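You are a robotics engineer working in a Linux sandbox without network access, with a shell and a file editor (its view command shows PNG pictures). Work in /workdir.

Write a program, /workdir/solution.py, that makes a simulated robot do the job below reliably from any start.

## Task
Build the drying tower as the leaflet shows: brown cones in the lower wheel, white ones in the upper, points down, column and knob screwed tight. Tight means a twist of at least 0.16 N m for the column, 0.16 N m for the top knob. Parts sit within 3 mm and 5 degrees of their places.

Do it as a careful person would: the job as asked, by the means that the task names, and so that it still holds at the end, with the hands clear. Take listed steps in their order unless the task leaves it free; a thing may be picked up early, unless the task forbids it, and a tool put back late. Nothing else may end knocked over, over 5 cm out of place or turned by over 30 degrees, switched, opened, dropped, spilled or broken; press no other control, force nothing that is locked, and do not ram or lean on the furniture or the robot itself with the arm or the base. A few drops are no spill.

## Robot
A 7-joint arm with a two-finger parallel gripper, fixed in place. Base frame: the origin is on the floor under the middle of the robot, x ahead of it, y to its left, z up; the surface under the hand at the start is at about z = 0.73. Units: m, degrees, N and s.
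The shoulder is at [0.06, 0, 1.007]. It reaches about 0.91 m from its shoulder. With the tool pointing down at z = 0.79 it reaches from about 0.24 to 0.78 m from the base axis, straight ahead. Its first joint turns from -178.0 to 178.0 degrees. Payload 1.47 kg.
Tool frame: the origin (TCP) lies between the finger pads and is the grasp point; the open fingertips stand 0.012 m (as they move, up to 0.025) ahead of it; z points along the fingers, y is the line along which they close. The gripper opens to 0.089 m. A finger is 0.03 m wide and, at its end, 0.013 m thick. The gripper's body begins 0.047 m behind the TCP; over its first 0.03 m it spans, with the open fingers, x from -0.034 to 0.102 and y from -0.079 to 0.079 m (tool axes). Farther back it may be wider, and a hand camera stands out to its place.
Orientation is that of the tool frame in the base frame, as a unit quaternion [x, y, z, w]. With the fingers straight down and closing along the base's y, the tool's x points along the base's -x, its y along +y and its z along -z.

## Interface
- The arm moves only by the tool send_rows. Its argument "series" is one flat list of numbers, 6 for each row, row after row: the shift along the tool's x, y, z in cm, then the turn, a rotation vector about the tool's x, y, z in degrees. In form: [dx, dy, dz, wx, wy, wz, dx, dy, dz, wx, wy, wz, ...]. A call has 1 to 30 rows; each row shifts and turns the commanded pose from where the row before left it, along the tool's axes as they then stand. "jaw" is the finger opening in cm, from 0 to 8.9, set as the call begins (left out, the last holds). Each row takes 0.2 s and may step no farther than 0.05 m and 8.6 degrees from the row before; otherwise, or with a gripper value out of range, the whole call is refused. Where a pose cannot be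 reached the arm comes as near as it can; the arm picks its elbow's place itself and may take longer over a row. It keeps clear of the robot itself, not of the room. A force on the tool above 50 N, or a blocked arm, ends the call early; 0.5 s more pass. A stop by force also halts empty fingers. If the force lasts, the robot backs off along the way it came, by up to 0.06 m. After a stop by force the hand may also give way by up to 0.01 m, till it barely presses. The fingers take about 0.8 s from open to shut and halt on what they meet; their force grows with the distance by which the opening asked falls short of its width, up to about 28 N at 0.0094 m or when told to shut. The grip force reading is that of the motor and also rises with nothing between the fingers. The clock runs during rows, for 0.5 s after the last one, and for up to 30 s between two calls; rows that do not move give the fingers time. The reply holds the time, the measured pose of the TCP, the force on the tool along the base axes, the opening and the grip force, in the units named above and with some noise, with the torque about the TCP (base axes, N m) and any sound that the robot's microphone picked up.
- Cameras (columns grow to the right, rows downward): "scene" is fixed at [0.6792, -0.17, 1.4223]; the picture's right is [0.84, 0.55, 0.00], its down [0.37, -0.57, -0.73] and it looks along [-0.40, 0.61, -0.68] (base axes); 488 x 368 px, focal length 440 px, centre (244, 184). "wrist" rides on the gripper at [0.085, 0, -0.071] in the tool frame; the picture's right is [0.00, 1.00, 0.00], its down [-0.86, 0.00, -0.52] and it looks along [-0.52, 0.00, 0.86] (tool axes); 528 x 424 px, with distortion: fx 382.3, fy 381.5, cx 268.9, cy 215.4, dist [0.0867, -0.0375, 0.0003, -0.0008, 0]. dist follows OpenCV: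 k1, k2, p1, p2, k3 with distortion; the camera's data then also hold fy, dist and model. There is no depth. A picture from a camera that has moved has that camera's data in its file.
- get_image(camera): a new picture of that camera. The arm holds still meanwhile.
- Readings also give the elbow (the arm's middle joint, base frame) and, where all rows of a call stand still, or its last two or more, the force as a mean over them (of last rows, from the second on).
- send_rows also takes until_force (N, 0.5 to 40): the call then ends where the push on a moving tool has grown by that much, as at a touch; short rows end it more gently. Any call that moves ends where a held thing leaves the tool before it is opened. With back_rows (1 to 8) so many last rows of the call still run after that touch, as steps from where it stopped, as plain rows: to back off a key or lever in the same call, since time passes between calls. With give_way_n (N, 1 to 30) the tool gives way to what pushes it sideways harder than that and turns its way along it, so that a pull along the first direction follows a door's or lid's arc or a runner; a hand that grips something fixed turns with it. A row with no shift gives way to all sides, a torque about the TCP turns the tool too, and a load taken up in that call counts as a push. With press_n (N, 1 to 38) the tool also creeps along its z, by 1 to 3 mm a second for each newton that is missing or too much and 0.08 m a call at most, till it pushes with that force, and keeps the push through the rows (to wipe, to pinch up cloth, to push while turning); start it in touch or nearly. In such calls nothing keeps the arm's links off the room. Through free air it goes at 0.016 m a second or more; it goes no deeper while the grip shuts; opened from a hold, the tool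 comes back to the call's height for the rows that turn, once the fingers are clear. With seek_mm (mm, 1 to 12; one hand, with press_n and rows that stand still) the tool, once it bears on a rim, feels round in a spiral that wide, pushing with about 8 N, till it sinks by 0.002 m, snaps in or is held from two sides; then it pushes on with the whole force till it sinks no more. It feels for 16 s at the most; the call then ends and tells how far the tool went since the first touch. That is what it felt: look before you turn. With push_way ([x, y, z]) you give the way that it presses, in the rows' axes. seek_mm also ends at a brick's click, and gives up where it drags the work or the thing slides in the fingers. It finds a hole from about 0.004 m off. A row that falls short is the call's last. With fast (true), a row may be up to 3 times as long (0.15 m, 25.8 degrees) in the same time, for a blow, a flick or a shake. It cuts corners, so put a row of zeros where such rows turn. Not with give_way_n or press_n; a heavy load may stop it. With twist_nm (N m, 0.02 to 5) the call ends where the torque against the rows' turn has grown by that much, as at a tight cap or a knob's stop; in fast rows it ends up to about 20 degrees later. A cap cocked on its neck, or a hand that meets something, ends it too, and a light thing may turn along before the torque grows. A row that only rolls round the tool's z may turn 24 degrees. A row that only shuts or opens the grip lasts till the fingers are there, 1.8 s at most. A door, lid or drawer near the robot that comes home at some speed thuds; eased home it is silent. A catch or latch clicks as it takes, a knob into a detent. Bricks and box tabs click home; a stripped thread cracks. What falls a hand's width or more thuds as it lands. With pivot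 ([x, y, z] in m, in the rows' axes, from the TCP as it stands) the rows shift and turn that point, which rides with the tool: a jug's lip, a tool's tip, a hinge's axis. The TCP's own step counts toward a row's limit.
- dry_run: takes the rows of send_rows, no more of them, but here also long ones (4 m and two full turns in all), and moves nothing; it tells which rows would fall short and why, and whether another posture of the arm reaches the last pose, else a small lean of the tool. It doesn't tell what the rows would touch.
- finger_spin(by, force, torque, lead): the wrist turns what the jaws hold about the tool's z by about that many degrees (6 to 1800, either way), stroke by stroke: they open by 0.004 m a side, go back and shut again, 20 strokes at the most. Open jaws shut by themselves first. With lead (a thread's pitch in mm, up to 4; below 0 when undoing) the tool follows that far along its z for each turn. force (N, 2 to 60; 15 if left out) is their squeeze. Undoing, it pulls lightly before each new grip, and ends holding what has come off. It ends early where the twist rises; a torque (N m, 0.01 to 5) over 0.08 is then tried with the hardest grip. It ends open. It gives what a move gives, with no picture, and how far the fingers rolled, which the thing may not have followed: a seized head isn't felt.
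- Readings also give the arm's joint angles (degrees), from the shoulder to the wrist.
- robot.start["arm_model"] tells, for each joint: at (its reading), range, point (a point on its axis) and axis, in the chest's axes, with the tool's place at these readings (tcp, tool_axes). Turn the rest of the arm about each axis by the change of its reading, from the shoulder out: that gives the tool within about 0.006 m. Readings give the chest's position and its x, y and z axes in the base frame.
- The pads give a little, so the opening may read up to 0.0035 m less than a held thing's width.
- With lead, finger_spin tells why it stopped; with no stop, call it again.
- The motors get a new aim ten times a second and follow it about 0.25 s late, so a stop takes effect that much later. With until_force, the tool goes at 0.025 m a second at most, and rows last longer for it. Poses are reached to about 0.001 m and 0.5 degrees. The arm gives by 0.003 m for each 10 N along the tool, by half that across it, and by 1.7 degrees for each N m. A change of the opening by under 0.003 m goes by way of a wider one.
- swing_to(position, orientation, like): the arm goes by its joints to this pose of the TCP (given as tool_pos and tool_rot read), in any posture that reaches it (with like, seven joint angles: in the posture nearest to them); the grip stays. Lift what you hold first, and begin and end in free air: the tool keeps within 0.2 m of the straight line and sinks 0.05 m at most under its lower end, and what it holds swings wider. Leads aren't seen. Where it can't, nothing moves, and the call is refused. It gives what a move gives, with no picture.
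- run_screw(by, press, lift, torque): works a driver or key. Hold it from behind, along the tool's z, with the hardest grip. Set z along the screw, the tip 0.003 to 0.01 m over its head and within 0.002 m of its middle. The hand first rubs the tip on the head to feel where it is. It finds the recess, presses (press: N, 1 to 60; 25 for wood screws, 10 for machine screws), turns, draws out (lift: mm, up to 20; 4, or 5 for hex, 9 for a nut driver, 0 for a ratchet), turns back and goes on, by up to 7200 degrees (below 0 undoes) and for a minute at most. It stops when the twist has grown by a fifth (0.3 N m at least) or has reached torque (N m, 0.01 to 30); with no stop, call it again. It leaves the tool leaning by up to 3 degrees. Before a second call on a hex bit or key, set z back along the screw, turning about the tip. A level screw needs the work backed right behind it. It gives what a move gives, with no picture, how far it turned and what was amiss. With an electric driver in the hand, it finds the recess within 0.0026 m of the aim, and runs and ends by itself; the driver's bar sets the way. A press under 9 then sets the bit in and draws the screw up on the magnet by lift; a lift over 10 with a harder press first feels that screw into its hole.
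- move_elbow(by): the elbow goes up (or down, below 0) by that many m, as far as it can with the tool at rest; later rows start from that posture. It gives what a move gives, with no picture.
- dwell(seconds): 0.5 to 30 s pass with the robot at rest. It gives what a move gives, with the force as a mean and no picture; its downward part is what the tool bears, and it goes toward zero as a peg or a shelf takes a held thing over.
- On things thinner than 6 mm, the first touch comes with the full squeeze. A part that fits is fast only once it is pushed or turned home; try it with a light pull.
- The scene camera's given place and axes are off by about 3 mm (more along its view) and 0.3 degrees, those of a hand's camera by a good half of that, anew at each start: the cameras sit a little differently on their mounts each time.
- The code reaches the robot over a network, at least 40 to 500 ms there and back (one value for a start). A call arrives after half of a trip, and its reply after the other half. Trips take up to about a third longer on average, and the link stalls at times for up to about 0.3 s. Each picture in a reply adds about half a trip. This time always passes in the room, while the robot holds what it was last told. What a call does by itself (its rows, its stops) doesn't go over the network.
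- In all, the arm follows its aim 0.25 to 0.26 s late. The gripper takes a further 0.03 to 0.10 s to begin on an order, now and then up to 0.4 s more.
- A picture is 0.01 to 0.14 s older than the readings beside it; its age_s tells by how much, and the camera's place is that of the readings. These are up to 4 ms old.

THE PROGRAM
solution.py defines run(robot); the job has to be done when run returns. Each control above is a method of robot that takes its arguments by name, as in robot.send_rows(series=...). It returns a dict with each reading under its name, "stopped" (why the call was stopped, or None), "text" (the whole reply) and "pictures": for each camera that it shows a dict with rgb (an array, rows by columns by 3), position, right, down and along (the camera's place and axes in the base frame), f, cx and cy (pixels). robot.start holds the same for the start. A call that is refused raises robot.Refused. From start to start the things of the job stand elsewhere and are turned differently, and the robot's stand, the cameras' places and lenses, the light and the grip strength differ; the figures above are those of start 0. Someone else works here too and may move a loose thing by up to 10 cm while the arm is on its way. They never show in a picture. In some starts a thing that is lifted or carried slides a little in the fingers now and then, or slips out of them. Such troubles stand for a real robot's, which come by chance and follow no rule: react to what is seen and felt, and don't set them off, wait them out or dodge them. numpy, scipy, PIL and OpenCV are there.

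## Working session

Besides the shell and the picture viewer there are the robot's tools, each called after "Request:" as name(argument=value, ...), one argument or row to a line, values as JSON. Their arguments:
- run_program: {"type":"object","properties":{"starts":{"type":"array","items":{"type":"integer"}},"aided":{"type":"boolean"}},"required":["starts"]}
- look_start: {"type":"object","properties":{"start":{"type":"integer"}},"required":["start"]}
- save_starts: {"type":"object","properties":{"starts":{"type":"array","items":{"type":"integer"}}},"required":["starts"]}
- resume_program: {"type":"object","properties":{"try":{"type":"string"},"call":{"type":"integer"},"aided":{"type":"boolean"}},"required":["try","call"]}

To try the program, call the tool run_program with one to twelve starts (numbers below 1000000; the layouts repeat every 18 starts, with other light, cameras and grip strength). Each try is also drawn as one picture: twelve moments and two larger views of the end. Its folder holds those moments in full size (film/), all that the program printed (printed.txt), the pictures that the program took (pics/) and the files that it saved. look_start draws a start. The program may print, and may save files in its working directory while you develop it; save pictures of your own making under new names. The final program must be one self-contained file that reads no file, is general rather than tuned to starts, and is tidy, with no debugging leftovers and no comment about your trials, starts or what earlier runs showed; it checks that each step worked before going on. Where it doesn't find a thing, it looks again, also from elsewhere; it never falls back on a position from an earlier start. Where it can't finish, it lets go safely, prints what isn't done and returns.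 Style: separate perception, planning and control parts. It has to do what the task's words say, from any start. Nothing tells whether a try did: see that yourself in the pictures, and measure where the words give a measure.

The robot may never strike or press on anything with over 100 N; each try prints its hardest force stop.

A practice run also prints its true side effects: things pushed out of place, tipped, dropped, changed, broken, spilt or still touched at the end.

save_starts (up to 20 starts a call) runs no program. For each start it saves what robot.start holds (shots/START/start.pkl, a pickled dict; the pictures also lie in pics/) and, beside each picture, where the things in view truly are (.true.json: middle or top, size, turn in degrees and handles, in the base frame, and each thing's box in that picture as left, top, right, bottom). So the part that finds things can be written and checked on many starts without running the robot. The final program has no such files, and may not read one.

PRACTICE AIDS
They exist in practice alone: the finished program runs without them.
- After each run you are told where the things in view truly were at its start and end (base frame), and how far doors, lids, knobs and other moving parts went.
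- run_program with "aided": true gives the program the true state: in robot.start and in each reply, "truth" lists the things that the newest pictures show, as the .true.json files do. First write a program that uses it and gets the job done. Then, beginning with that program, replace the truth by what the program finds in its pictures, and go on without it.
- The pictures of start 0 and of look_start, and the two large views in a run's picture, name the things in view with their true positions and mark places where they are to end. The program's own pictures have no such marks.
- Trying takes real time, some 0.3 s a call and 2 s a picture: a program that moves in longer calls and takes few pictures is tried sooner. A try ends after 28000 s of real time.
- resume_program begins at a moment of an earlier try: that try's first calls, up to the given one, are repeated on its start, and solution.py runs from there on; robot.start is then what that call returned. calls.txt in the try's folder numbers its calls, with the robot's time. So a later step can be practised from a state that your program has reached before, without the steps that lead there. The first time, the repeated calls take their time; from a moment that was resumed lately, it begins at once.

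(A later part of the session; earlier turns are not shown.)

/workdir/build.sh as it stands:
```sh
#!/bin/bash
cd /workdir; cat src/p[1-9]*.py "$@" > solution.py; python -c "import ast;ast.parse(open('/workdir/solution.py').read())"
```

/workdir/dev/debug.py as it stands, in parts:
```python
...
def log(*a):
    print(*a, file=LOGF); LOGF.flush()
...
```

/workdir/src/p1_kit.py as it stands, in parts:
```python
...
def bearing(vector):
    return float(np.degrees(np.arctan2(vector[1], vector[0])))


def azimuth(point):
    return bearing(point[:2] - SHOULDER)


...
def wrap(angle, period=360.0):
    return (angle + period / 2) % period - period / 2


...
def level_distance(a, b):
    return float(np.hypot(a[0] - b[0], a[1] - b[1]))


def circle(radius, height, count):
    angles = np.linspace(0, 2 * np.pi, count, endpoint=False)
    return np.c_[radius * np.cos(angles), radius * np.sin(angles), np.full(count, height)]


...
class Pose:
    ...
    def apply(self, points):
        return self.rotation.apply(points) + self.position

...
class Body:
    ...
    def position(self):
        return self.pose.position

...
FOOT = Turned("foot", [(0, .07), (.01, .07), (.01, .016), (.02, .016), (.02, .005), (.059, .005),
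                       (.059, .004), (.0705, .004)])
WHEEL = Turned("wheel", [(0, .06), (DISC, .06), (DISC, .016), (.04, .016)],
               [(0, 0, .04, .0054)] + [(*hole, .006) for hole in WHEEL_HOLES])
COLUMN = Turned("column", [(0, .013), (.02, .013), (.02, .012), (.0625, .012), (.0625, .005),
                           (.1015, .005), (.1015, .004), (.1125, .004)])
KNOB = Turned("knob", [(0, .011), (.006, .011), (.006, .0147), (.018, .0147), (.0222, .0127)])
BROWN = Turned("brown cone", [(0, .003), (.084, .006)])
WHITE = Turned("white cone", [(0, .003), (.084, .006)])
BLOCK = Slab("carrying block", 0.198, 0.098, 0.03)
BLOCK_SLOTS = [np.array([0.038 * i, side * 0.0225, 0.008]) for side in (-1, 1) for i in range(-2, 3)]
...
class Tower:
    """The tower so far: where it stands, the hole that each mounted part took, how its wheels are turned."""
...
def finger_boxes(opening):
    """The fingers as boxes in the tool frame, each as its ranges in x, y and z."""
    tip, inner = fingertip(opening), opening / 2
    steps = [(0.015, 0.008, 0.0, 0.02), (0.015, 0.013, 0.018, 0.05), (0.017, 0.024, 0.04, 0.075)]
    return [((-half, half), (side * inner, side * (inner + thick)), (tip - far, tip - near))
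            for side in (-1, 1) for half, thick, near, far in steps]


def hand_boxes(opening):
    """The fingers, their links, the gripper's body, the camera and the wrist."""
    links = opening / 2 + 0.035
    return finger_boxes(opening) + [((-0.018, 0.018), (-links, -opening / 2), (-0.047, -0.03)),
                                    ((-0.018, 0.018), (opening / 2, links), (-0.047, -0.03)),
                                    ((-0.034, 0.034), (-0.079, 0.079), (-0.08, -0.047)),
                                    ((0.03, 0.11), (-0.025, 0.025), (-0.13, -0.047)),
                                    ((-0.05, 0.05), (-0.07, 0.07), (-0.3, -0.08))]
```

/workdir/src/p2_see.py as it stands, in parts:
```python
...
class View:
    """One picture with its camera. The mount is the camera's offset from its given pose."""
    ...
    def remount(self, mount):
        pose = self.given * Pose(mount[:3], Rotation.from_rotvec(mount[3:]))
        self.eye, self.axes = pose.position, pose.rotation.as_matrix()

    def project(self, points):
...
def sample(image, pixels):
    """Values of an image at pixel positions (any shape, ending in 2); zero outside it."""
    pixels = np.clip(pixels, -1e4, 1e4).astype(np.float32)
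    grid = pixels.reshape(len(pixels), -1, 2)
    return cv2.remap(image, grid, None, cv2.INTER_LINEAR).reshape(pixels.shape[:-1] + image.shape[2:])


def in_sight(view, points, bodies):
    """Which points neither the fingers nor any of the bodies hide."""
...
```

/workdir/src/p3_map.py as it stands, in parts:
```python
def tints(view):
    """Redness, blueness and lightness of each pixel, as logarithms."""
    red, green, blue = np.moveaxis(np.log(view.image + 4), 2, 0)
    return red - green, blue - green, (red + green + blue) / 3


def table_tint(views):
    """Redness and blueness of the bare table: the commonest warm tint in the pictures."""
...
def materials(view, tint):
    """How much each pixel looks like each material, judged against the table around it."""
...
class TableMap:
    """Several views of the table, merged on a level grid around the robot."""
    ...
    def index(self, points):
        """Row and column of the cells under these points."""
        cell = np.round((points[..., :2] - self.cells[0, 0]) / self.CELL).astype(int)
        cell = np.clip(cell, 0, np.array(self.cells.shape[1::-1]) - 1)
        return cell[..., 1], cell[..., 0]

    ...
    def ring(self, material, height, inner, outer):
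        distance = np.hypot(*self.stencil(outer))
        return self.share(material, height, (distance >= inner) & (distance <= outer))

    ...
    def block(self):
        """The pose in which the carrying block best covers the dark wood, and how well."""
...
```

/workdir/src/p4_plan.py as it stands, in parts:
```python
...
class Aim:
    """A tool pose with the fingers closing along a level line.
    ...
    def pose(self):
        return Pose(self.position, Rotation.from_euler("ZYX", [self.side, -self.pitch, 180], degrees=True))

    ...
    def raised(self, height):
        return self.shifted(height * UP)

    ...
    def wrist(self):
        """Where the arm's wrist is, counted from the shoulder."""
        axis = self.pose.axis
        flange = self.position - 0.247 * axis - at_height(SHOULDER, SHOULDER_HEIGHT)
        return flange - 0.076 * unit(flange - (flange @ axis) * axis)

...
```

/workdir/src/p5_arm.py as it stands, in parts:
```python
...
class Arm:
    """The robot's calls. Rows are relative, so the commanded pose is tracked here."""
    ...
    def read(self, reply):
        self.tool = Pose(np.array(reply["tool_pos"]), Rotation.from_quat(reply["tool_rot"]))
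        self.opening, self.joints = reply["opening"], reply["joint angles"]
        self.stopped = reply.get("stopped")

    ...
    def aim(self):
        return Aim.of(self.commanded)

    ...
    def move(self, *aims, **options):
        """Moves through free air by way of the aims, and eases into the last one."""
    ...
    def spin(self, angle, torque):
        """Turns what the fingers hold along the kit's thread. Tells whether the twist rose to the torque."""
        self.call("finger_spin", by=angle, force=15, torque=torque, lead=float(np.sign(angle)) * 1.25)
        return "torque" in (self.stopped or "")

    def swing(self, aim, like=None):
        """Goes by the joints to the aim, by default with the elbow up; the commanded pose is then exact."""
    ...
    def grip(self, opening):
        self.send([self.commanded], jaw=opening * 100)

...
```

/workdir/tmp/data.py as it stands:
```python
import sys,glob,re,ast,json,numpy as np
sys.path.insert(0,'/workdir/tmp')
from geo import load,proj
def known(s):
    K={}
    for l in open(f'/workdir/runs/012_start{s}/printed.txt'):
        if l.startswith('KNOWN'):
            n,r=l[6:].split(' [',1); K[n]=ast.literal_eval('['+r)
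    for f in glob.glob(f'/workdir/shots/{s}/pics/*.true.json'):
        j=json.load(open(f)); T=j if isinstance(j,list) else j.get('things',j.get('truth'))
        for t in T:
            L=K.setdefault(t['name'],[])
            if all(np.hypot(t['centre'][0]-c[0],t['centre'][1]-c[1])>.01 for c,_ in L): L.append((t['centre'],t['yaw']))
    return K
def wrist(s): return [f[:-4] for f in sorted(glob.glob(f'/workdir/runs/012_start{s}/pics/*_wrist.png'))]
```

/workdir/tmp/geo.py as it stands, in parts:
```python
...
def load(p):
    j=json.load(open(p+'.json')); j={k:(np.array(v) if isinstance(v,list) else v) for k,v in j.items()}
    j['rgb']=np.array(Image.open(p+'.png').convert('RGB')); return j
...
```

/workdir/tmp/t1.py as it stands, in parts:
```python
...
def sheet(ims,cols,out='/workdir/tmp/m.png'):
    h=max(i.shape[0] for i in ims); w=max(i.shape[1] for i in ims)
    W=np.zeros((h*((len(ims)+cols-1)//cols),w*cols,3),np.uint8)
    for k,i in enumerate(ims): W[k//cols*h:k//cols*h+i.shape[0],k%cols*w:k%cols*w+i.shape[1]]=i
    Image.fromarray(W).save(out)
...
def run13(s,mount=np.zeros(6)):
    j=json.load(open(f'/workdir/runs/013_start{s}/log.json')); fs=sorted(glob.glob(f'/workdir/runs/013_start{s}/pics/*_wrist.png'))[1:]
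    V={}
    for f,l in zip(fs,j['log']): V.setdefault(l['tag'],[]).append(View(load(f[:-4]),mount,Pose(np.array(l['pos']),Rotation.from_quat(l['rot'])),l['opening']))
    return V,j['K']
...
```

View /workdir/tmp/m.png

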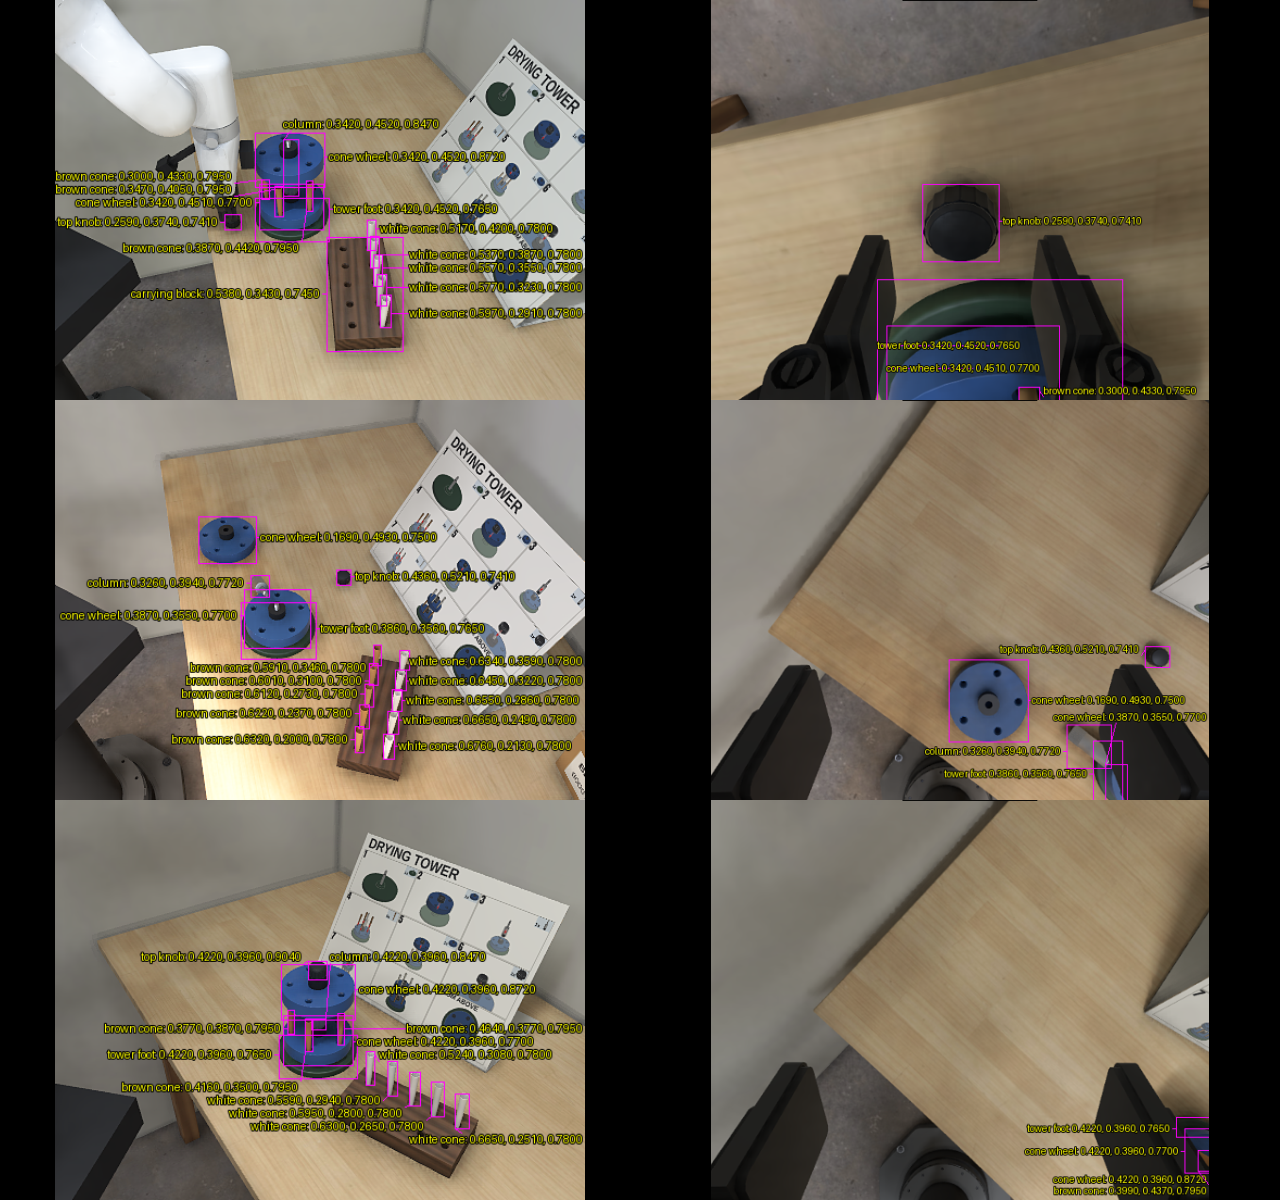

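```bash
cd /workdir && cat > dev/exp2.py <<'E'

def run(robot):
    import json
    a=Arm(robot); c=robot.start['pictures']['scene']; eye=np.array(c['position']); al=np.array(c['along'])
    p=eye+al*0.56; p[2]-=0.12
    b=bearing(al); L=[]
    a.move(a.aim.raised(.1),jaw=4.8)
    for side,op in((b-90,4.8),(b+90,4.8),(b,4.8),(b-180,2.4)):
        a.swing(Aim(p,wrap(side-azimuth(p)))); a.grip(op/100); robot.get_image(camera='scene')
        L.append(dict(pos=a.tool.position.tolist(),rot=a.tool.rotation.as_quat().tolist(),o=a.opening))
    json.dump(L,open('log.json','w'))
E
./build.sh dev/exp2.py
```

```text
(no output)
```

Request:
run_program(
  starts=[0],
  aided=true,
)

```text
start 0: the program ran to its end; ended at 23 s after 13 calls; force stops 0; side effects: none; picture: runs/017_start0/film.png
truly, at the start (base frame, m): tower foot middle [0.254, 0.35, 0.765], turned -80.0 degrees; cone wheel middle [0.414, 0.527, 0.75], turned -33.0 degrees; cone wheel middle [0.229, 0.634, 0.75], turned -43.0 degrees; brown cone middle [0.431, 0.297, 0.78], turned -41.0 degrees; brown cone middle [0.46, 0.272, 0.78], turned -41.0 degrees; brown cone middle [0.489, 0.248, 0.78], turned -41.0 degrees; brown cone middle [0.517, 0.223, 0.78], turned -41.0 degrees; brown cone middle [0.546, 0.198, 0.78], turned -41.0 degrees; white cone middle [0.46, 0.331, 0.78], turned -41.0 degrees; white cone middle [0.489, 0.307, 0.78], turned -41.0 degrees; white cone middle [0.518, 0.282, 0.78], turned -41.0 degrees; white cone middle [0.547, 0.257, 0.78], turned -41.0 degrees; white cone middle [0.576, 0.233, 0.78], turned -41.0 degrees; column middle [0.031, 0.634, 0.786], turned -31.0 degrees; top knob middle [0.163, 0.55, 0.741], turned -73.0 degrees; carrying block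 middle [0.503, 0.265, 0.745], turned -41.0 degrees
truly, at the end (base frame, m): tower foot middle [0.254, 0.35, 0.765], turned -80.0 degrees; cone wheel middle [0.414, 0.527, 0.75], turned -33.0 degrees; cone wheel middle [0.229, 0.634, 0.75], turned -43.0 degrees; brown cone middle [0.431, 0.297, 0.78], turned -41.0 degrees; brown cone middle [0.46, 0.272, 0.78], turned -41.0 degrees; brown cone middle [0.489, 0.248, 0.78], turned -41.0 degrees; brown cone middle [0.517, 0.223, 0.78], turned -41.0 degrees; brown cone middle [0.546, 0.198, 0.78], turned -41.0 degrees; white cone middle [0.46, 0.331, 0.78], turned -41.0 degrees; white cone middle [0.489, 0.307, 0.78], turned -41.0 degrees; white cone middle [0.518, 0.282, 0.78], turned -41.0 degrees; white cone middle [0.547, 0.257, 0.78], turned -41.0 degrees; white cone middle [0.576, 0.233, 0.78], turned -41.0 degrees; carrying block middle [0.503, 0.265, 0.745], turned -41.0 degrees
```

```bash
cd /workdir && cat > tmp/hand.py <<'E'
exec(open('/workdir/tmp/t1.py').read())
L=json.load(open('/workdir/runs/017_start0/log.json')); fs=sorted(glob.glob('/workdir/runs/017_start0/pics/*_scene.png'))[1:]; ims=[]
for f,l in zip(fs,L):
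    v=View(load(f[:-4])); T=Pose(np.array(l['pos']),Rotation.from_quat(l['rot'])); s=3
    u=v.project(T.apply([0,0,-.09])); x0,y0=np.round(u).astype(int)-[125,115]
    im=cv2.warpAffine(np.array(Image.open(f).convert('RGB')),np.float32([[s,0,-x0*s+1],[0,s,-y0*s+1]]),(250*s,220*s),flags=cv2.INTER_CUBIC)
    for box in hand_boxes(l['o'])[6:]:
        C=np.array(list(itertools.product(*box))); q=((v.project(T.apply(C))-[x0,y0])*s+1).round().astype(int)
        for i in range(8):
            for j in range(i):
                if bin(i^j).count('1')==1: cv2.line(im,tuple(map(int,q[i])),tuple(map(int,q[j])),(255,0,0),1)
    ims.append(im)
sheet(ims,2)
E
python tmp/hand.py
```

```text
(no output)
```

View /workdir/tmp/m.png

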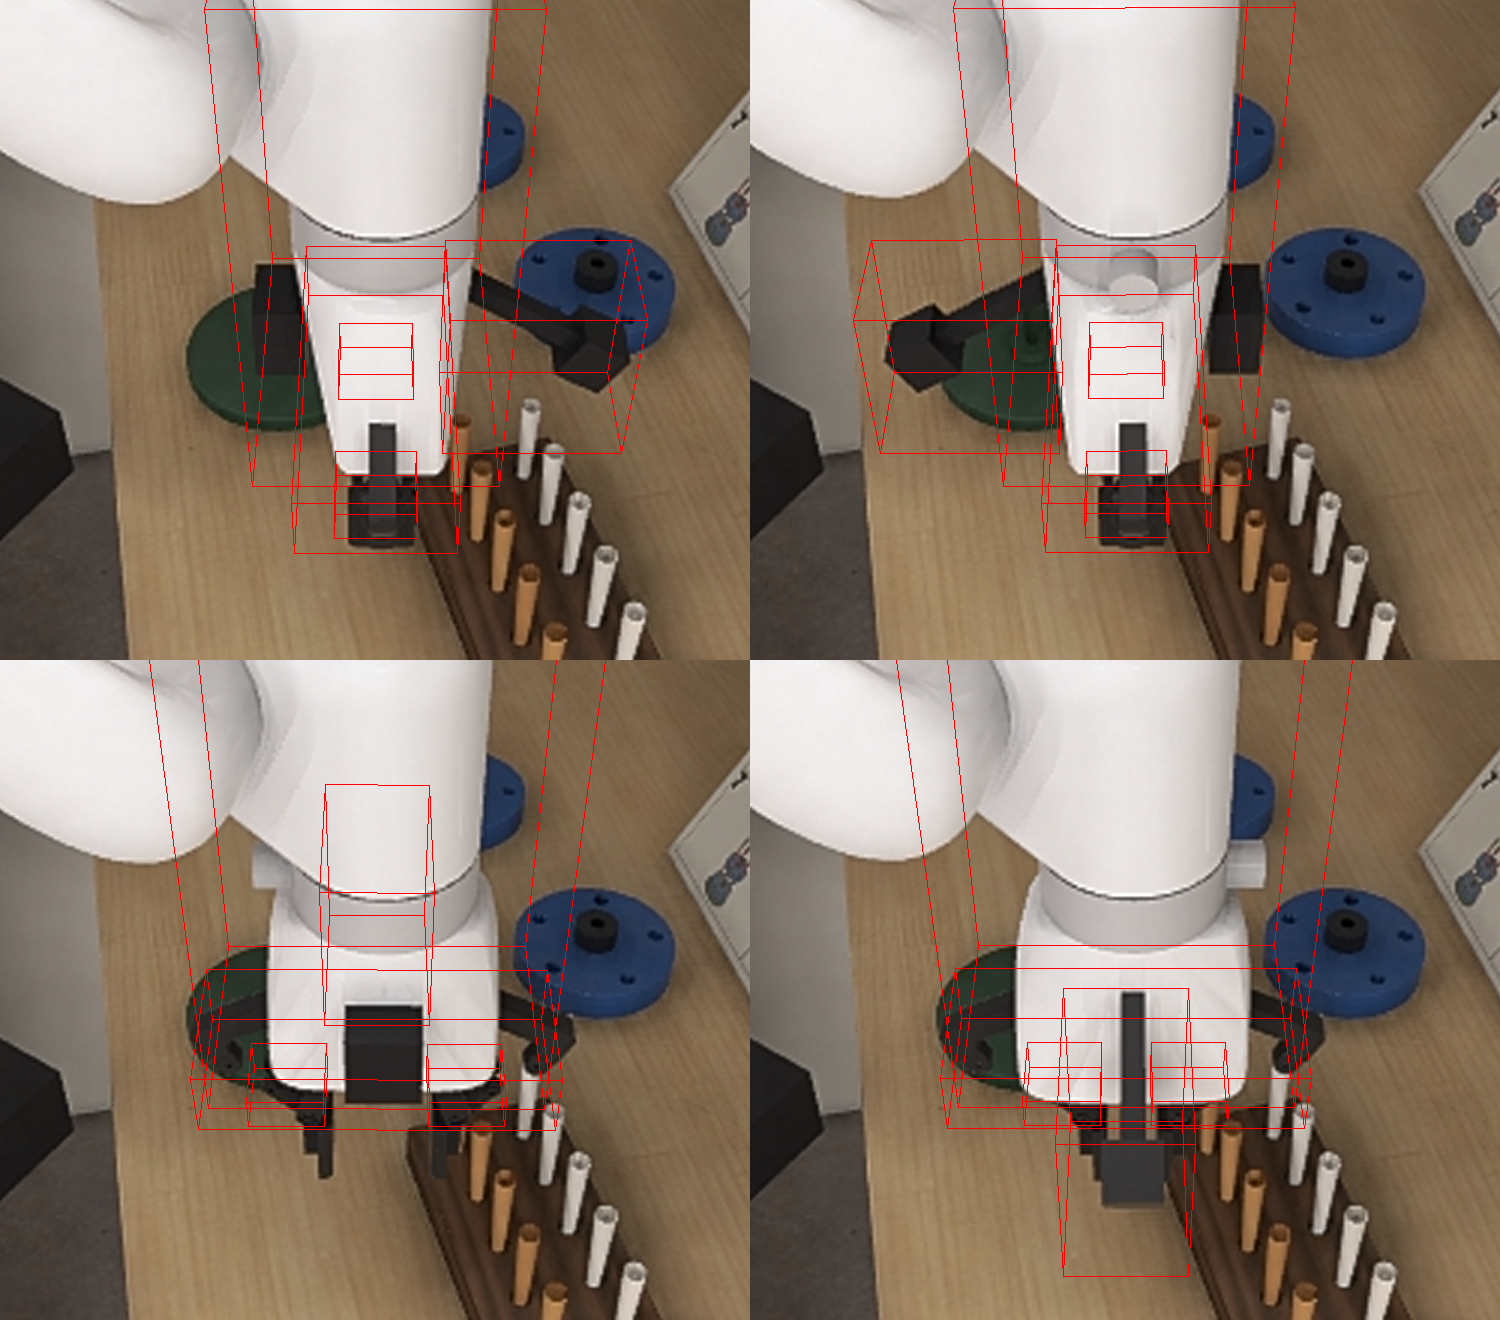

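```bash
cd /workdir && python - <<'E'
p=open('src/p1_kit.py').read()
a=p.index('def hand_boxes')
p=p[:a]+'''def hand_boxes(opening):
    """The fingers, their links, the gripper's body, the box on its back, the camera and the wrist."""
    links = opening / 2 + 0.035
    return finger_boxes(opening) + [((-0.018, 0.018), (-links, -opening / 2), (-0.047, -0.03)),
                                    ((-0.018, 0.018), (opening / 2, links), (-0.047, -0.03)),
                                    ((-0.012, 0.012), (-0.082, 0.082), (-0.1, -0.045)),
                                    ((-0.034, 0.034), (-0.053, 0.053), (-0.1, -0.047)),
                                    ((-0.059, -0.03), (-0.018, 0.018), (-0.125, -0.078)),
                                    ((0.068, 0.107), (-0.016, 0.016), (-0.105, -0.062)),
                                    ((0.03, 0.085), (-0.008, 0.008), (-0.135, -0.085)),
                                    ((-0.042, 0.042), (-0.056, 0.056), (-0.3, -0.1))]
'''
open('src/p1_kit.py','w').write(p)
E
python tmp/hand.py
```

```text
(no output)
```

View /workdir/tmp/m.png

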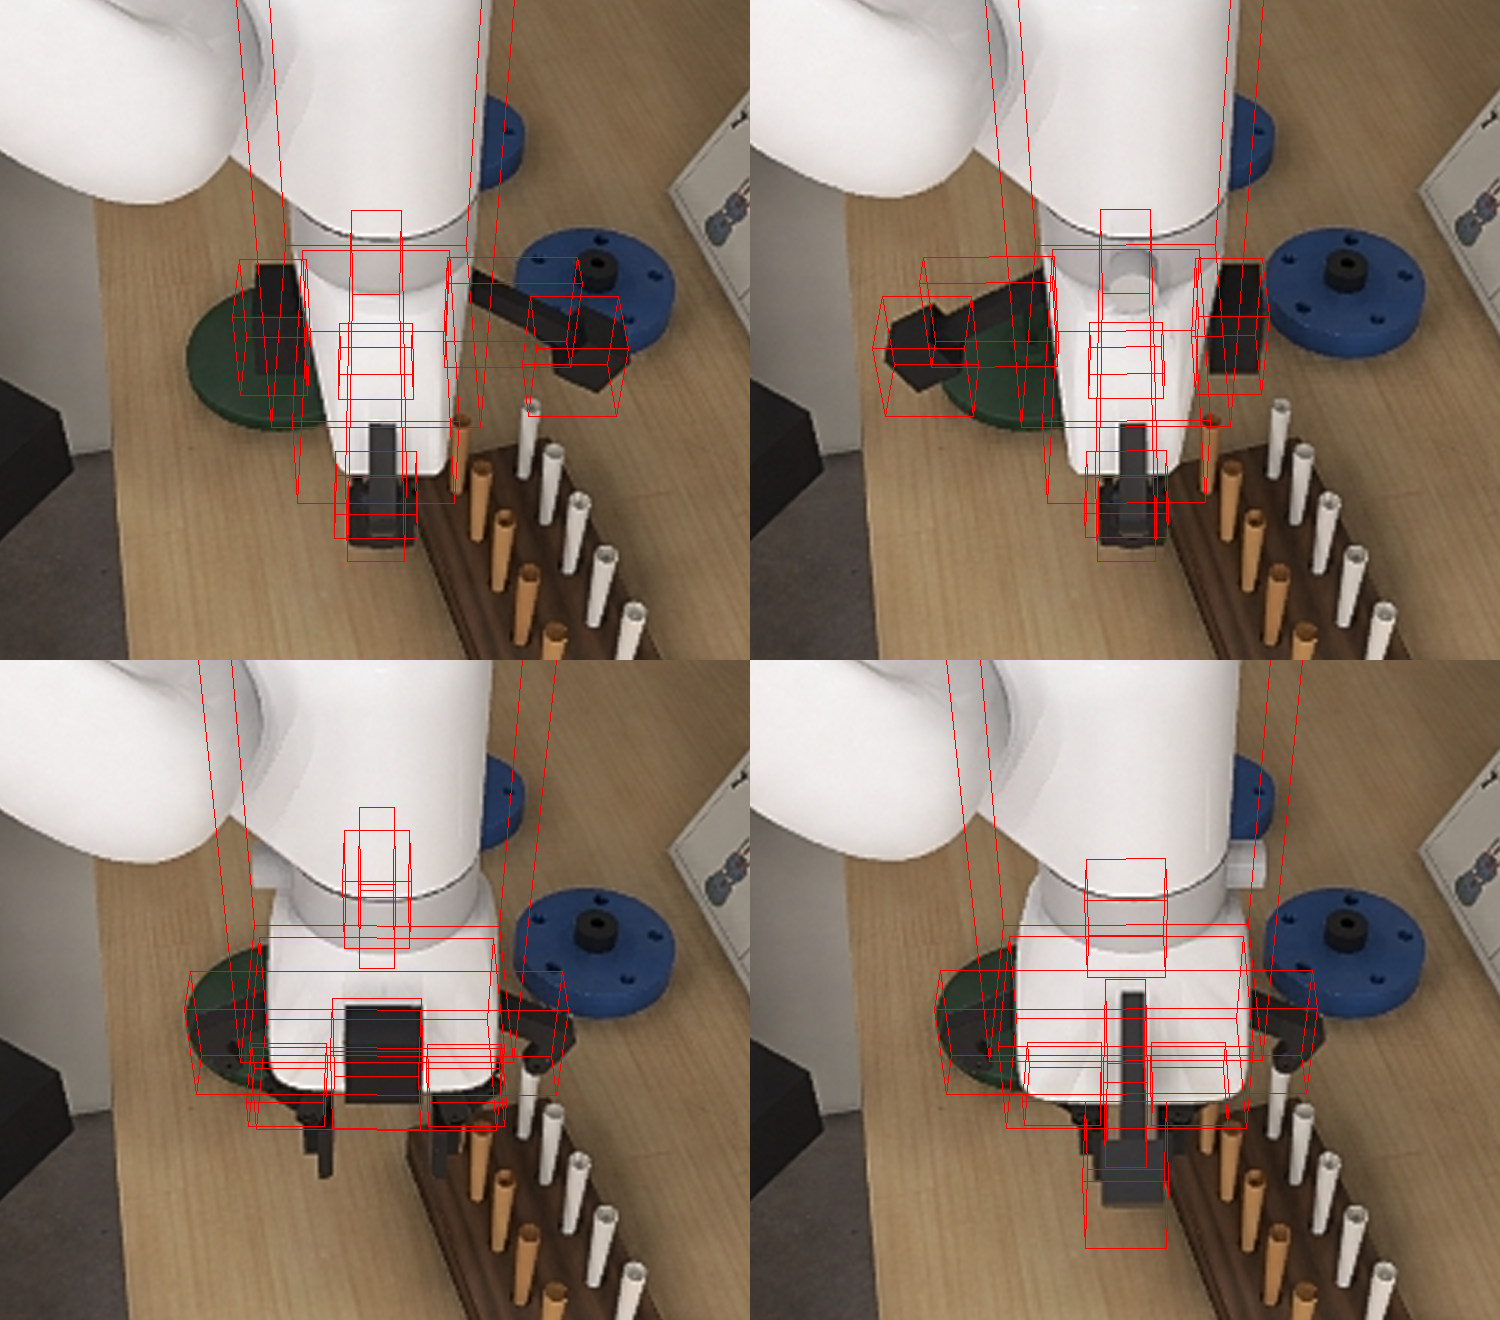

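```bash
cd /workdir && grep -B12 "screw col" runs/016_start16/dev.log | cut -c1-260 | tail -9; sed -n '63,69p' runs/016_start16/calls.txt; cat > dev/spy.py <<'E'

np.set_printoptions(precision=2,suppress=True,linewidth=200)
STD=('time_s','tool_pos','tool_rot','force','moment','opening','grip_force','joint angles','elbow','chest position','chest axes','mean force')
class Sp:
    def __init__(s,robot): s.robot=robot; s.start=robot.start; s.Refused=robot.Refused; s.f=open('dev.log','w')
    def __getattr__(s,n):
        def f(**k):
            r=getattr(s.robot,n)(**k); s.r=r
            if 'tool_pos' in r: print(n,r['time_s'],r['tool_pos'],r['opening'],np.round(r['joint angles']).astype(int).tolist(),[l for l in r['text'].split('\n') if l.split(':')[0] not in STD],file=s.f,flush=True)
            return r
        return f
E
cat > dev/exp3.py <<'E'
def run(robot):
    sp=Sp(robot); a=Arm(sp)
    sp.move_elbow(by=0.3); sp.move_elbow(by=0.3)
    for k in range(4):
        a.spin(1800,.28)
        if a.stopped and 'torque' in a.stopped: break
E
./build.sh dev/spy.py dev/exp3.py
```

```text
  held column share 0.31 at [-0.  -0.  71.2] moved [-0.  -0.  -0.2] turn [-0. -0.  0.] o=0.025 err [-0.2 -0.3  0.6] lean 0.1/1
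  tower share 0.80 moved [-5.6  1.4  0. ] [0.3 0. ] err [-0.4 -1.1  0. ] lean 0.0/0 yaw 0.5
  lowered high=5.7 off [ 0.5 -0.2  0. ]
    #59 send_rows p=[0.3374, 0.023, 0.8656] F=[-0.2, 0.9, 7.0] o=0.025 ['the tool went since the first touch: [0.0066, -0.0009, -0.0011]']
  held column share 0.34 at [ 0.  -0.  67.4] moved [ 0.   0.  -3.8] turn [-0.  0. -0.] o=0.025 err [-0.6  0.   2.4] lean 0.2/6
  tower share 0.76 moved [0. 0. 0.] [0. 0.] err [-0.4 -1.1  0. ] lean 0.0/0 yaw 0.5
  lowered high=14.5 off [0.5 1.2 0. ]
    #66 send_rows p=[0.3322, 0.024, 0.8648] F=[0.2, 0.4, 0.2] o=0.0244 ['the tool went since the first touch: [0.0011, -0.0005, -0.0071]', 'stopped in row 8: it sank and bears again, or is held from two sides; the commanded pose is now the measured one']
#66 t=170.6 cpu=17 screw column  J=[44, -40, -41, 162, -31, 55, 24]
63 160.6 s get_image
64 162.4 s send_rows
65 163.6 s send_rows
66 170.6 s send_rows
67 229.2 s finger_spin
68 279.0 s finger_spin
69 279.9 s send_rows
```

Request:
resume_program(
  try="016_start16",
  call=66,
)

```text
start 16: the program ran to its end; ended at 274 s after 4 calls; force stops 0; side effects: none; picture: runs/018_start16/film.png
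truly, at the start (base frame, m): tower foot middle [0.336, 0.023, 0.765], turned -173.0 degrees; cone wheel middle [0.411, 0.265, 0.75], turned 94.0 degrees; cone wheel middle [0.564, 0.319, 0.75], turned -7.0 degrees; brown cone middle [0.467, -0.055, 0.78], turned -88.0 degrees; brown cone middle [0.468, -0.093, 0.78], turned -88.0 degrees; brown cone middle [0.47, -0.131, 0.78], turned -88.0 degrees; brown cone middle [0.471, -0.169, 0.78], turned -88.0 degrees; brown cone middle [0.473, -0.207, 0.78], turned -88.0 degrees; white cone middle [0.512, -0.053, 0.78], turned -88.0 degrees; white cone middle [0.513, -0.091, 0.78], turned -88.0 degrees; white cone middle [0.515, -0.129, 0.78], turned -88.0 degrees; white cone middle [0.516, -0.167, 0.78], turned -88.0 degrees; white cone middle [0.518, -0.205, 0.78], turned -88.0 degrees; column middle [0.337, 0.404, 0.786], turned -106.0 degrees; top knob middle [0.585, -0.034, 0.741], turned -31.0 degrees
truly, at the end (base frame, m): tower foot middle [0.326, 0.021, 0.765], turned -173.0 degrees; cone wheel middle [0.326, 0.022, 0.77], turned -66.0 degrees; brown cone middle [0.467, -0.055, 0.78], turned -88.0 degrees; brown cone middle [0.468, -0.093, 0.78], turned -88.0 degrees; brown cone middle [0.47, -0.131, 0.78], turned -88.0 degrees; brown cone middle [0.471, -0.169, 0.78], turned -88.0 degrees; brown cone middle [0.473, -0.207, 0.78], turned -88.0 degrees; white cone middle [0.512, -0.053, 0.78], turned -88.0 degrees; white cone middle [0.513, -0.091, 0.78], turned -88.0 degrees; white cone middle [0.515, -0.129, 0.78], turned -88.0 degrees; white cone middle [0.516, -0.167, 0.78], turned -88.0 degrees; white cone middle [0.518, -0.205, 0.78], turned -88.0 degrees; column middle [0.326, 0.021, 0.847], turned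 -150.0 degrees; top knob middle [0.585, -0.034, 0.741], turned -31.0 degrees; carrying block middle [0.492, -0.13, 0.745], turned -88.0 degrees
```

```bash
cd /workdir && cut -c1-330 runs/018_start16/dev.log; head -34 runs/016_start16/dev.log | cut -c1-250
```

```text
move_elbow 145.6 [0.3266, 0.0214, 0.8661] 0.0248 [10, -34, -6, 165, -4, 49, 3] ['out of reach, approached as far as the arm can: row 1']
move_elbow 146.6 [0.3266, 0.0214, 0.8661] 0.0248 [10, -34, -6, 165, -4, 49, 3] ['out of reach, approached as far as the arm can: row 1']
finger_spin 215.8 [0.3265, 0.0222, 0.8624] 0.038 [-17, -36, 24, 165, 18, 49, 167] ['fingers rolled: 1080.0', 'strokes: 7']
finger_spin 273.5 [0.3257, 0.0214, 0.8616] 0.038 [19, -35, -15, 166, -12, 48, 29] ['fingers rolled: 364.0', 'strokes: 6', 'stopped: the twist at the wrist rose to the torque asked for']
#0 t=0 cpu=1 survey  J=[52, -14, -16, 112, -4, 81, -143]
  surveyed True 4 foot(0.28@5) carry(0.45@-17) wheel(0.44@37) wheel(0.60@32) knob(0.53@-4) colum(0.49@56) n=16
#10 t=13.2 cpu=7 calibrate  J=[62, -13, 3, 105, 1, 58, -1]
  locate foot share 0.43 moved [-0.8 -1.1  0. ] 0.0 err [-0.6 -0.7  0.2] lean 0.0/0
  locate foot share 0.75 moved [0.9 0.2 0. ] 0.0 err [ 0.2 -0.5  0.2] lean 0.0/0
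  surveyed True 4 foot(0.28@5) carry(0.45@-17) wheel(0.44@37) wheel(0.60@32) knob(0.53@-4) colum(0.49@55) n=16
#20 t=45.1 cpu=15 pick wheel r=0.597 roll=0 pitch=0 J=[65, -61, -52, 158, -46, 76, -93]
  locate wheel share 0.89 moved [-0.5 -0.   0. ] 1.2 err [ 0.3 -0.7  0. ] lean 0.0/0 yaw -0.4
  locate wheel share 0.65 moved [-0.5 -0.1  0. ] -0.2 err [-0.2 -0.8  0. ] lean 0.0/0 yaw -0.6
#29 t=72.1 cpu=15 mount wheel J=[170, -51, -124, 93, -46, 63, 27]
  held wheel share 0.45 at [ 0.5 -0.  52. ] moved [ 0.1 -0.  -0.8] turn [-0.   0.1 -0.3] o=0.0317 err [ 0.  -0.2  0.5] lean 0.4/0 yaw 0.4
  tower share 0.81 moved [0. 0. 0.] [0. 0.] err [ 0.2 -0.5  0.2] lean 0.0/0
  lowered high=1.0 off [0. 1. 0.]
#36 t=86.9 cpu=15 verify  J=[55, -43, -55, 162, -42, 56, 65]
  tower share 0.68 moved [0. 0. 0.] [0.3 0. ] err [ 0.2 -1.5  0. ] lean 0.0/0 yaw 0.3
  seated wheel share 0.70 dz 0.9 lean 1.0 err [ 0.2 -1.5  0. ] lean 0.0/0 yaw 0.3
#37 t=86.9 cpu=16 pick column r=0.490 roll=0 pitch=0 J=[55, -43, -55, 162, -42, 56, 65]
  locate column share 0.63 moved [-0.3  0.1  0. ] 0.0 err [ 0.5 -0.3  0.2] lean 0.0/0
  locate column share 0.55 moved [0.5 0.5 0. ] 0.0 err [1.1 0.2 0.2] lean 0.0/0
#46 t=104.6 cpu=16 mount column J=[100, 20, -46, 122, 21, 45, -15]
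  held column share 0.37 at [ 0.  -0.  71.3] moved [-0.  -0.  -0.3] turn [-0. -0. -0.] o=0.025 err [ 0.2 -0.3  0.5] lean 0.3/1
  tower share 0.77 moved [0. 0. 0.] [-0.  0.] err [ 0.2 -1.5  0. ] lean 0.0/0 yaw 0.2
  lowered high=5.5 off [0.  0.8 0. ]
    #52 send_rows p=[0.3357, 0.0233, 0.8665] F=[0.0, 0.5, 4.7] o=0.025 ['the tool went since the first touch: [-0.0005, 0.0, -0.0004]']
  held column share 0.31 at [-0.  -0.  71.2] moved [-0.  -0.  -0.2] turn [-0. -0.  0.] o=0.025 err [-0.2 -0.3  0.6] lean 0.1/1
  tower share 0.80 moved [-5.6  1.4  0. ] [0.3 0. ] err [-0.4 -1.1  0. ] lean 0.0/0 yaw 0.5
  lowered high=5.7 off [ 0.5 -0.2  0. ]
    #59 send_rows p=[0.3374, 0.023, 0.8656] F=[-0.2, 0.9, 7.0] o=0.025 ['the tool went since the first touch: [0.0066, -0.0009, -0.0011]']
  held column share 0.34 at [ 0.  -0.  67.4] moved [ 0.   0.  -3.8] turn [-0.  0. -0.] o=0.025 err [-0.6  0.   2.4] lean 0.2/6
  tower share 0.76 moved [0. 0. 0.] [0. 0.] err [-0.4 -1.1  0. ] lean 0.0/0 yaw 0.5
  lowered high=14.5 off [0.5 1.2 0. ]
    #66 send_rows p=[0.3322, 0.024, 0.8648] F=[0.2, 0.4, 0.2] o=0.0244 ['the tool went since the first touch: [0.0011, -0.0005, -0.0071]', 'stopped in row 8: it sank and bears again, or is held from two sides; the commanded pose is now the measured o
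#66 t=170.6 cpu=17 screw column  J=[44, -40, -41, 162, -31, 55, 24]
    #67 finger_spin p=[0.3306, 0.0237, 0.8623] F=[-0.3, -0.7, -0.5] o=0.0379 ['fingers rolled: 910.0', 'strokes: 6']
```

```bash
cd /workdir && grep -h -B1 "first touch" runs/016_start*/dev.log | grep -v "^--" | cut -c1-175 | sed 's/send_rows p=.*o=//; s/the tool went since the first touch//' ; cat > tmp/t0.py <<'E'
exec(open('/workdir/tmp/t1.py').read())
import pickle
SH={s.name:s for s in(FOOT,WHEEL,COLUMN,KNOB,BROWN,WHITE,BLOCK)}
def up(p): return p and Pose(np.array(p[0]),Rotation.from_quat(p[1]))
def ub(b): return b and Body(SH[b[0]],up(b[1]))
class Look:
    def __init__(s,l,f):
        s.__dict__.update(l); s.f=f; s.tool=up(l['tool']); s.held=ub(l['held']); s.loose=[ub(b) for b in l['loose']]
        s.tower=l['tower'] and Tower(np.array(l['tower'][0]),l['tower'][1],l['tower'][2])
    @functools.cached_property
    def view(s): return View(load(s.f[:-4]),np.array(s.mount),s.tool,s.opening)
    @property
    def bodies(s): return (s.tower.bodies if s.tower else [])+s.loose
def looks(run):
    L=pickle.load(open(f'/workdir/runs/{run}/looks.pkl','rb')); fs=sorted(glob.glob(f'/workdir/runs/{run}/pics/*_wrist.png'),key=lambda f:int(f.split('/')[-1].split('_')[0]))[1:]
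    assert len(L)==len(fs),(len(L),len(fs))
    return [Look(l,f) for l,f in zip(L,fs)]
E
cat > tmp/t8.py <<'E'
exec(open('/workdir/tmp/t0.py').read())
L=[l for l in looks('016_start1') if l.tag[-1]=='survey']
V=[l.view for l in L[4:8]]; tint=table_tint(V); print(tint, table_tint([l.view for l in L[:4]]))
M=TableMap(V,tint); print(M.block())
ims=[v.image.astype(np.uint8) for v in V[:2]]
for m in('dark wood','table'): ims+=[np.dstack([(materials(v,tint)[m]*255).astype(np.uint8)]*3) for v in V[:2]]
sheet([ims[k] for k in(0,2,4,1,3,5)],3)
E
python tmp/t8.py
```

```text
  lowered high=5.1 off [-0.1 -0.6  0. ]
    #50 0.0247 [': [-0.0001, -0.0002, -0.0001]', 'stopped in row 8: it sank and bea
  lowered high=36.7 off [ 0.5 -0.3  0. ]
    #163 0.032 [': [-0.0006, 0.0005, 0.0]', 'stopped in row 8: it sank and bears
  lowered high=8.8 off [ 0.1 -0.3  0. ]
    #181 0.0301 [': [-0.0003, -0.0006, 0.0]', 'stopped in row 8: it sank and bears
  lowered high=23.0 off [-0.2 -0.3  0. ]
    #34 0.032 [': [0.0006, -0.0011, 0.0001]', 'stopped in row 8: it sank and bears 
  lowered high=6.3 off [ 0.8 -0.1  0. ]
    #52 0.0246 [': [-0.0002, -0.0002, 0.0]', 'stopped in row 8: it sank and bears 
  lowered high=10.0 off [0.3 0.2 0. ]
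    #211 0.0291 [': [-0.001, -0.0017, -0.0033]', 'stopped in row 8: it sank and bea
  lowered high=6.0 off [0.1 0.1 0. ]
    #66 0.0248 [': [-0.0003, -0.0004, 0.0]', 'stopped in row 8: it sank and bears 
  lowered high=5.5 off [0.  0.8 0. ]
    #52 0.025 [': [-0.0005, 0.0, -0.0004]']
  lowered high=5.7 off [ 0.5 -0.2  0. ]
    #59 0.025 [': [0.0066, -0.0009, -0.0011]']
  lowered high=14.5 off [0.5 1.2 0. ]
    #66 0.0244 [': [0.0011, -0.0005, -0.0071]', 'stopped in row 8: it sank and bears
  lowered high=6.5 off [0.3 0.4 0. ]
    #66 0.0245 [': [0.0003, 0.0001, -0.0002]', 'stopped in row 8: it sank and bea
  lowered high=8.2 off [-0.1 -0.   0. ]
    #194 0.0292 [': [0.0, -0.0003, -0.0001]', 'stopped in row 8: it sank and bear
  lowered high=36.5 off [0.4 0.4 0. ]
    #33 0.0315 [': [-0.0004, -0.0023, -0.0005]', 'stopped in row 8: it sank and bea
(np.float32(0.11839199), np.float32(-0.24267817)) (np.float32(0.11748767), np.float32(-0.23797727))
(Pose(position=array([0.6, 0.3, 0.7]), rotation=Rotation.from_matrix(array([[-0.9, -0.4,  0. ],
                            [ 0.4, -0.9,  0. ],
                            [ 0. ,  0. ,  1. ]]))), 0.21691831946372986)
```

View /workdir/tmp/m.png

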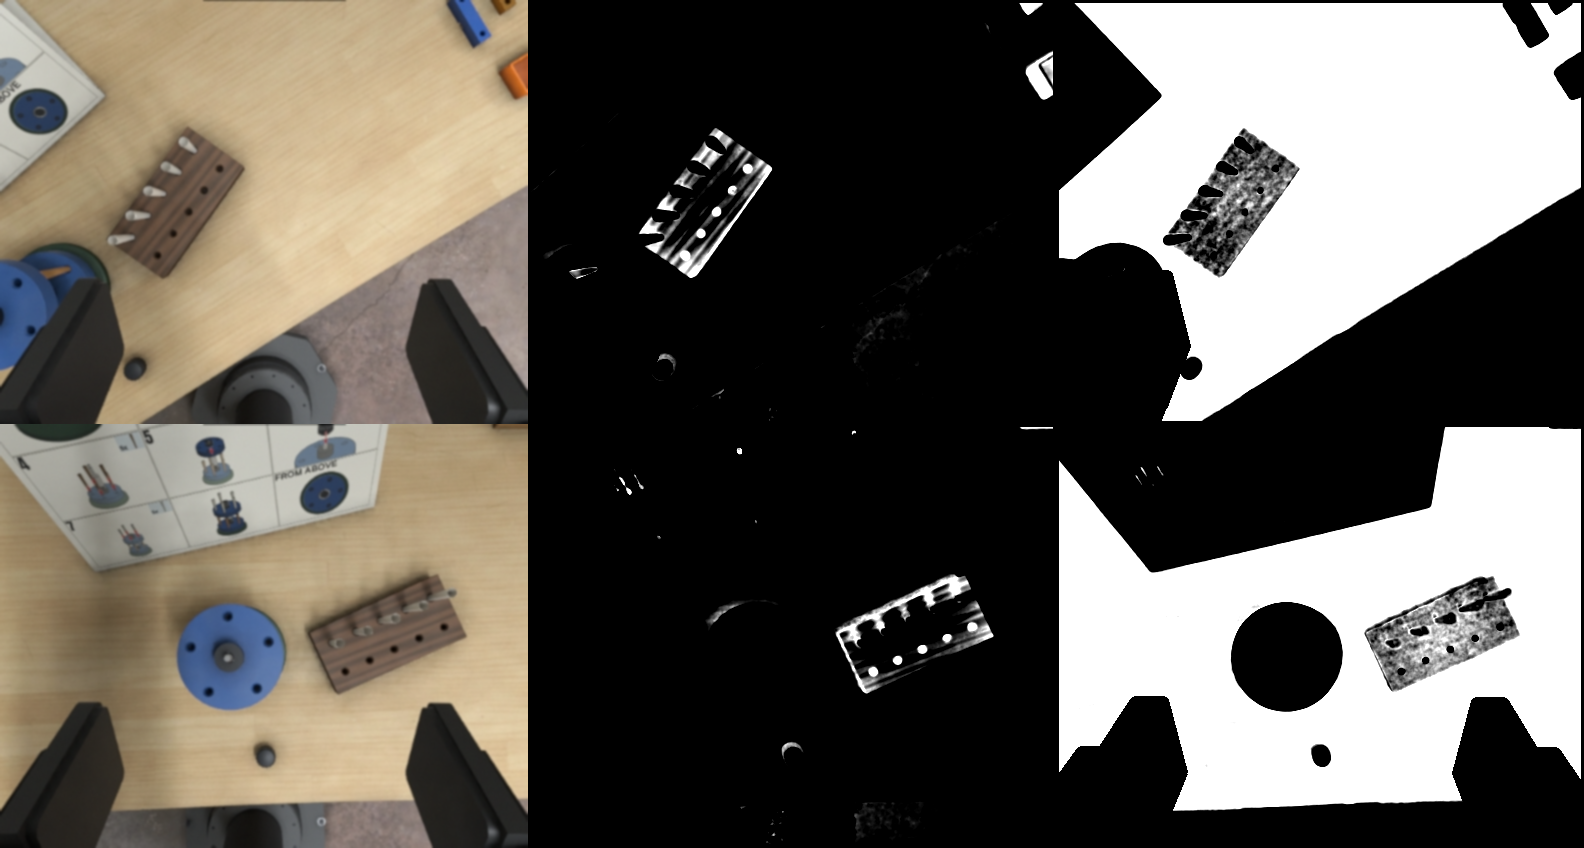

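```bash
cd /workdir && cat > tmp/sets.py <<'E'
exec(open('/workdir/tmp/t0.py').read())
mounts=pickle.load(open('/workdir/tmp/mounts.pkl','rb'))
def sets():
    for s in S13:
        V,K=run13(s,mounts[s]); yield s,V['survey'],K
    for s in (0,1,4,6,14,16):
        L=looks(f'016_start{s}'); K={}
        for l in L[:4]:
            for t in l.truth:
                T=K.setdefault(t['name'],[])
                if all(level_distance(t['centre'],x['centre'])>.015 for x in T): T.append(t)
            l.view.remount(np.array(L[9].mount))
        yield s,[l.view for l in L[:4]],K
E
cat > tmp/t9.py <<'E'
exec(open('/workdir/tmp/sets.py').read())
np.set_printoptions(precision=2)
for s,V,K in sets():
    tint=table_tint(V); b=tb(K['carrying block'][0],BLOCK)
    cones=[Body(WHITE,b.pose*Pose(x)) for x in BLOCK_SLOTS]
    top=b.pose.apply(BLOCK.skin*[.93,.88,1]); ring=b.pose.apply(circle(.135,0,200))
    A=[];R=[]
    for v in V:
        r,bl,li=tints(v); im=np.dstack([r-tint[0],bl-tint[1],li]).astype(np.float32)
        ok=in_sight(v,top,cones); okr=in_sight(v,ring,[b]+cones)
        if ok.sum()>50 and okr.sum()>30:
            rr=sample(im,v.project(ring[okr])); ref=np.median(rr[:,2]); A.append(sample(im,v.project(top[ok]))-[0,0,ref]); R.append(rr-[0,0,ref])
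    A=np.vstack(A);R=np.vstack(R)
    print(s,np.array(tint),'block r',np.percentile(A[:,0],[10,50,90]),'b',np.percentile(A[:,1],[10,50,90]),'l',np.percentile(A[:,2],[10,50,90]),'| table r',np.percentile(R[:,0],[15,85]),'b',np.percentile(R[:,1],[15,85]),'l',np.percentile(R[:,2],[15,85]))
E
python tmp/t9.py
```

```text
18 [ 0.15 -0.29] block r [0.04 0.08 0.12] b [0.02 0.08 0.12] l [-1.02 -0.68 -0.53] | table r [-0.02  0.01] b [-0.01  0.04] l [-0.15  0.12]
19 [ 0.18 -0.31] block r [0.06 0.11 0.17] b [-0.01  0.08  0.12] l [-0.88 -0.69 -0.53] | table r [-0.09  0.02] b [-0.05  0.02] l [-0.07  0.1 ]
21 [ 0.19 -0.36] block r [0.08 0.12 0.16] b [-0.03  0.05  0.11] l [-1.02 -0.79 -0.57] | table r [-0.12  0.01] b [-0.01  0.21] l [-0.29  0.21]
23 [ 0.13 -0.26] block r [0.05 0.09 0.14] b [0.01 0.07 0.11] l [-0.92 -0.7  -0.53] | table r [-0.03  0.01] b [-0.02  0.03] l [-0.16  0.15]
25 [ 0.18 -0.26] block r [0.05 0.09 0.13] b [0.01 0.07 0.11] l [-0.92 -0.7  -0.53] | table r [-0.01  0.02] b [-0.03  0.02] l [-0.16  0.09]
27 [ 0.17 -0.31] block r [0.02 0.08 0.13] b [0.03 0.11 0.16] l [-0.88 -0.69 -0.53] | table r [-0.01  0.02] b [-0.02  0.01] l [-0.1   0.21]
28 [ 0.2  -0.34] block r [0.06 0.11 0.15] b [-0.01  0.07  0.11] l [-0.92 -0.7  -0.47] | table r [-0.02  0.01] b [-0.03  0.03] l [-0.18  0.26]
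31 [ 0.19 -0.32] block r [0.03 0.08 0.13] b [0.01 0.08 0.13] l [-0.92 -0.68 -0.53] | table r [-0.01  0.01] b [-0.03  0.04] l [-0.06  0.08]
32 [ 0.18 -0.29] block r [0.07 0.11 0.15] b [-0.01  0.05  0.09] l [-0.9  -0.74 -0.58] | table r [-0.02  0.01] b [-0.01  0.03] l [-0.05  0.07]
33 [ 0.19 -0.27] block r [0.06 0.1  0.14] b [-0.01  0.06  0.1 ] l [-0.98 -0.72 -0.52] | table r [-0.02  0.01] b [-0.02  0.03] l [-0.07  0.09]
34 [ 0.16 -0.3 ] block r [0.03 0.08 0.12] b [0.04 0.1  0.14] l [-0.96 -0.76 -0.61] | table r [-0.03  0.  ] b [-0.    0.04] l [-0.16  0.09]
35 [ 0.14 -0.23] block r [0.04 0.08 0.12] b [0.01 0.07 0.1 ] l [-0.91 -0.69 -0.55] | table r [-0.02  0.01] b [-0.01  0.04] l [-0.1   0.05]Traceback (most recent call last):
  File "/workdir/tmp/t9.py", line 4, in <module>
    tint=table_tint(V); b=tb(K['carrying block'][0],BLOCK)
                             ~^^^^^^^^^^^^^^^^^^
KeyError: 'carrying block'
```

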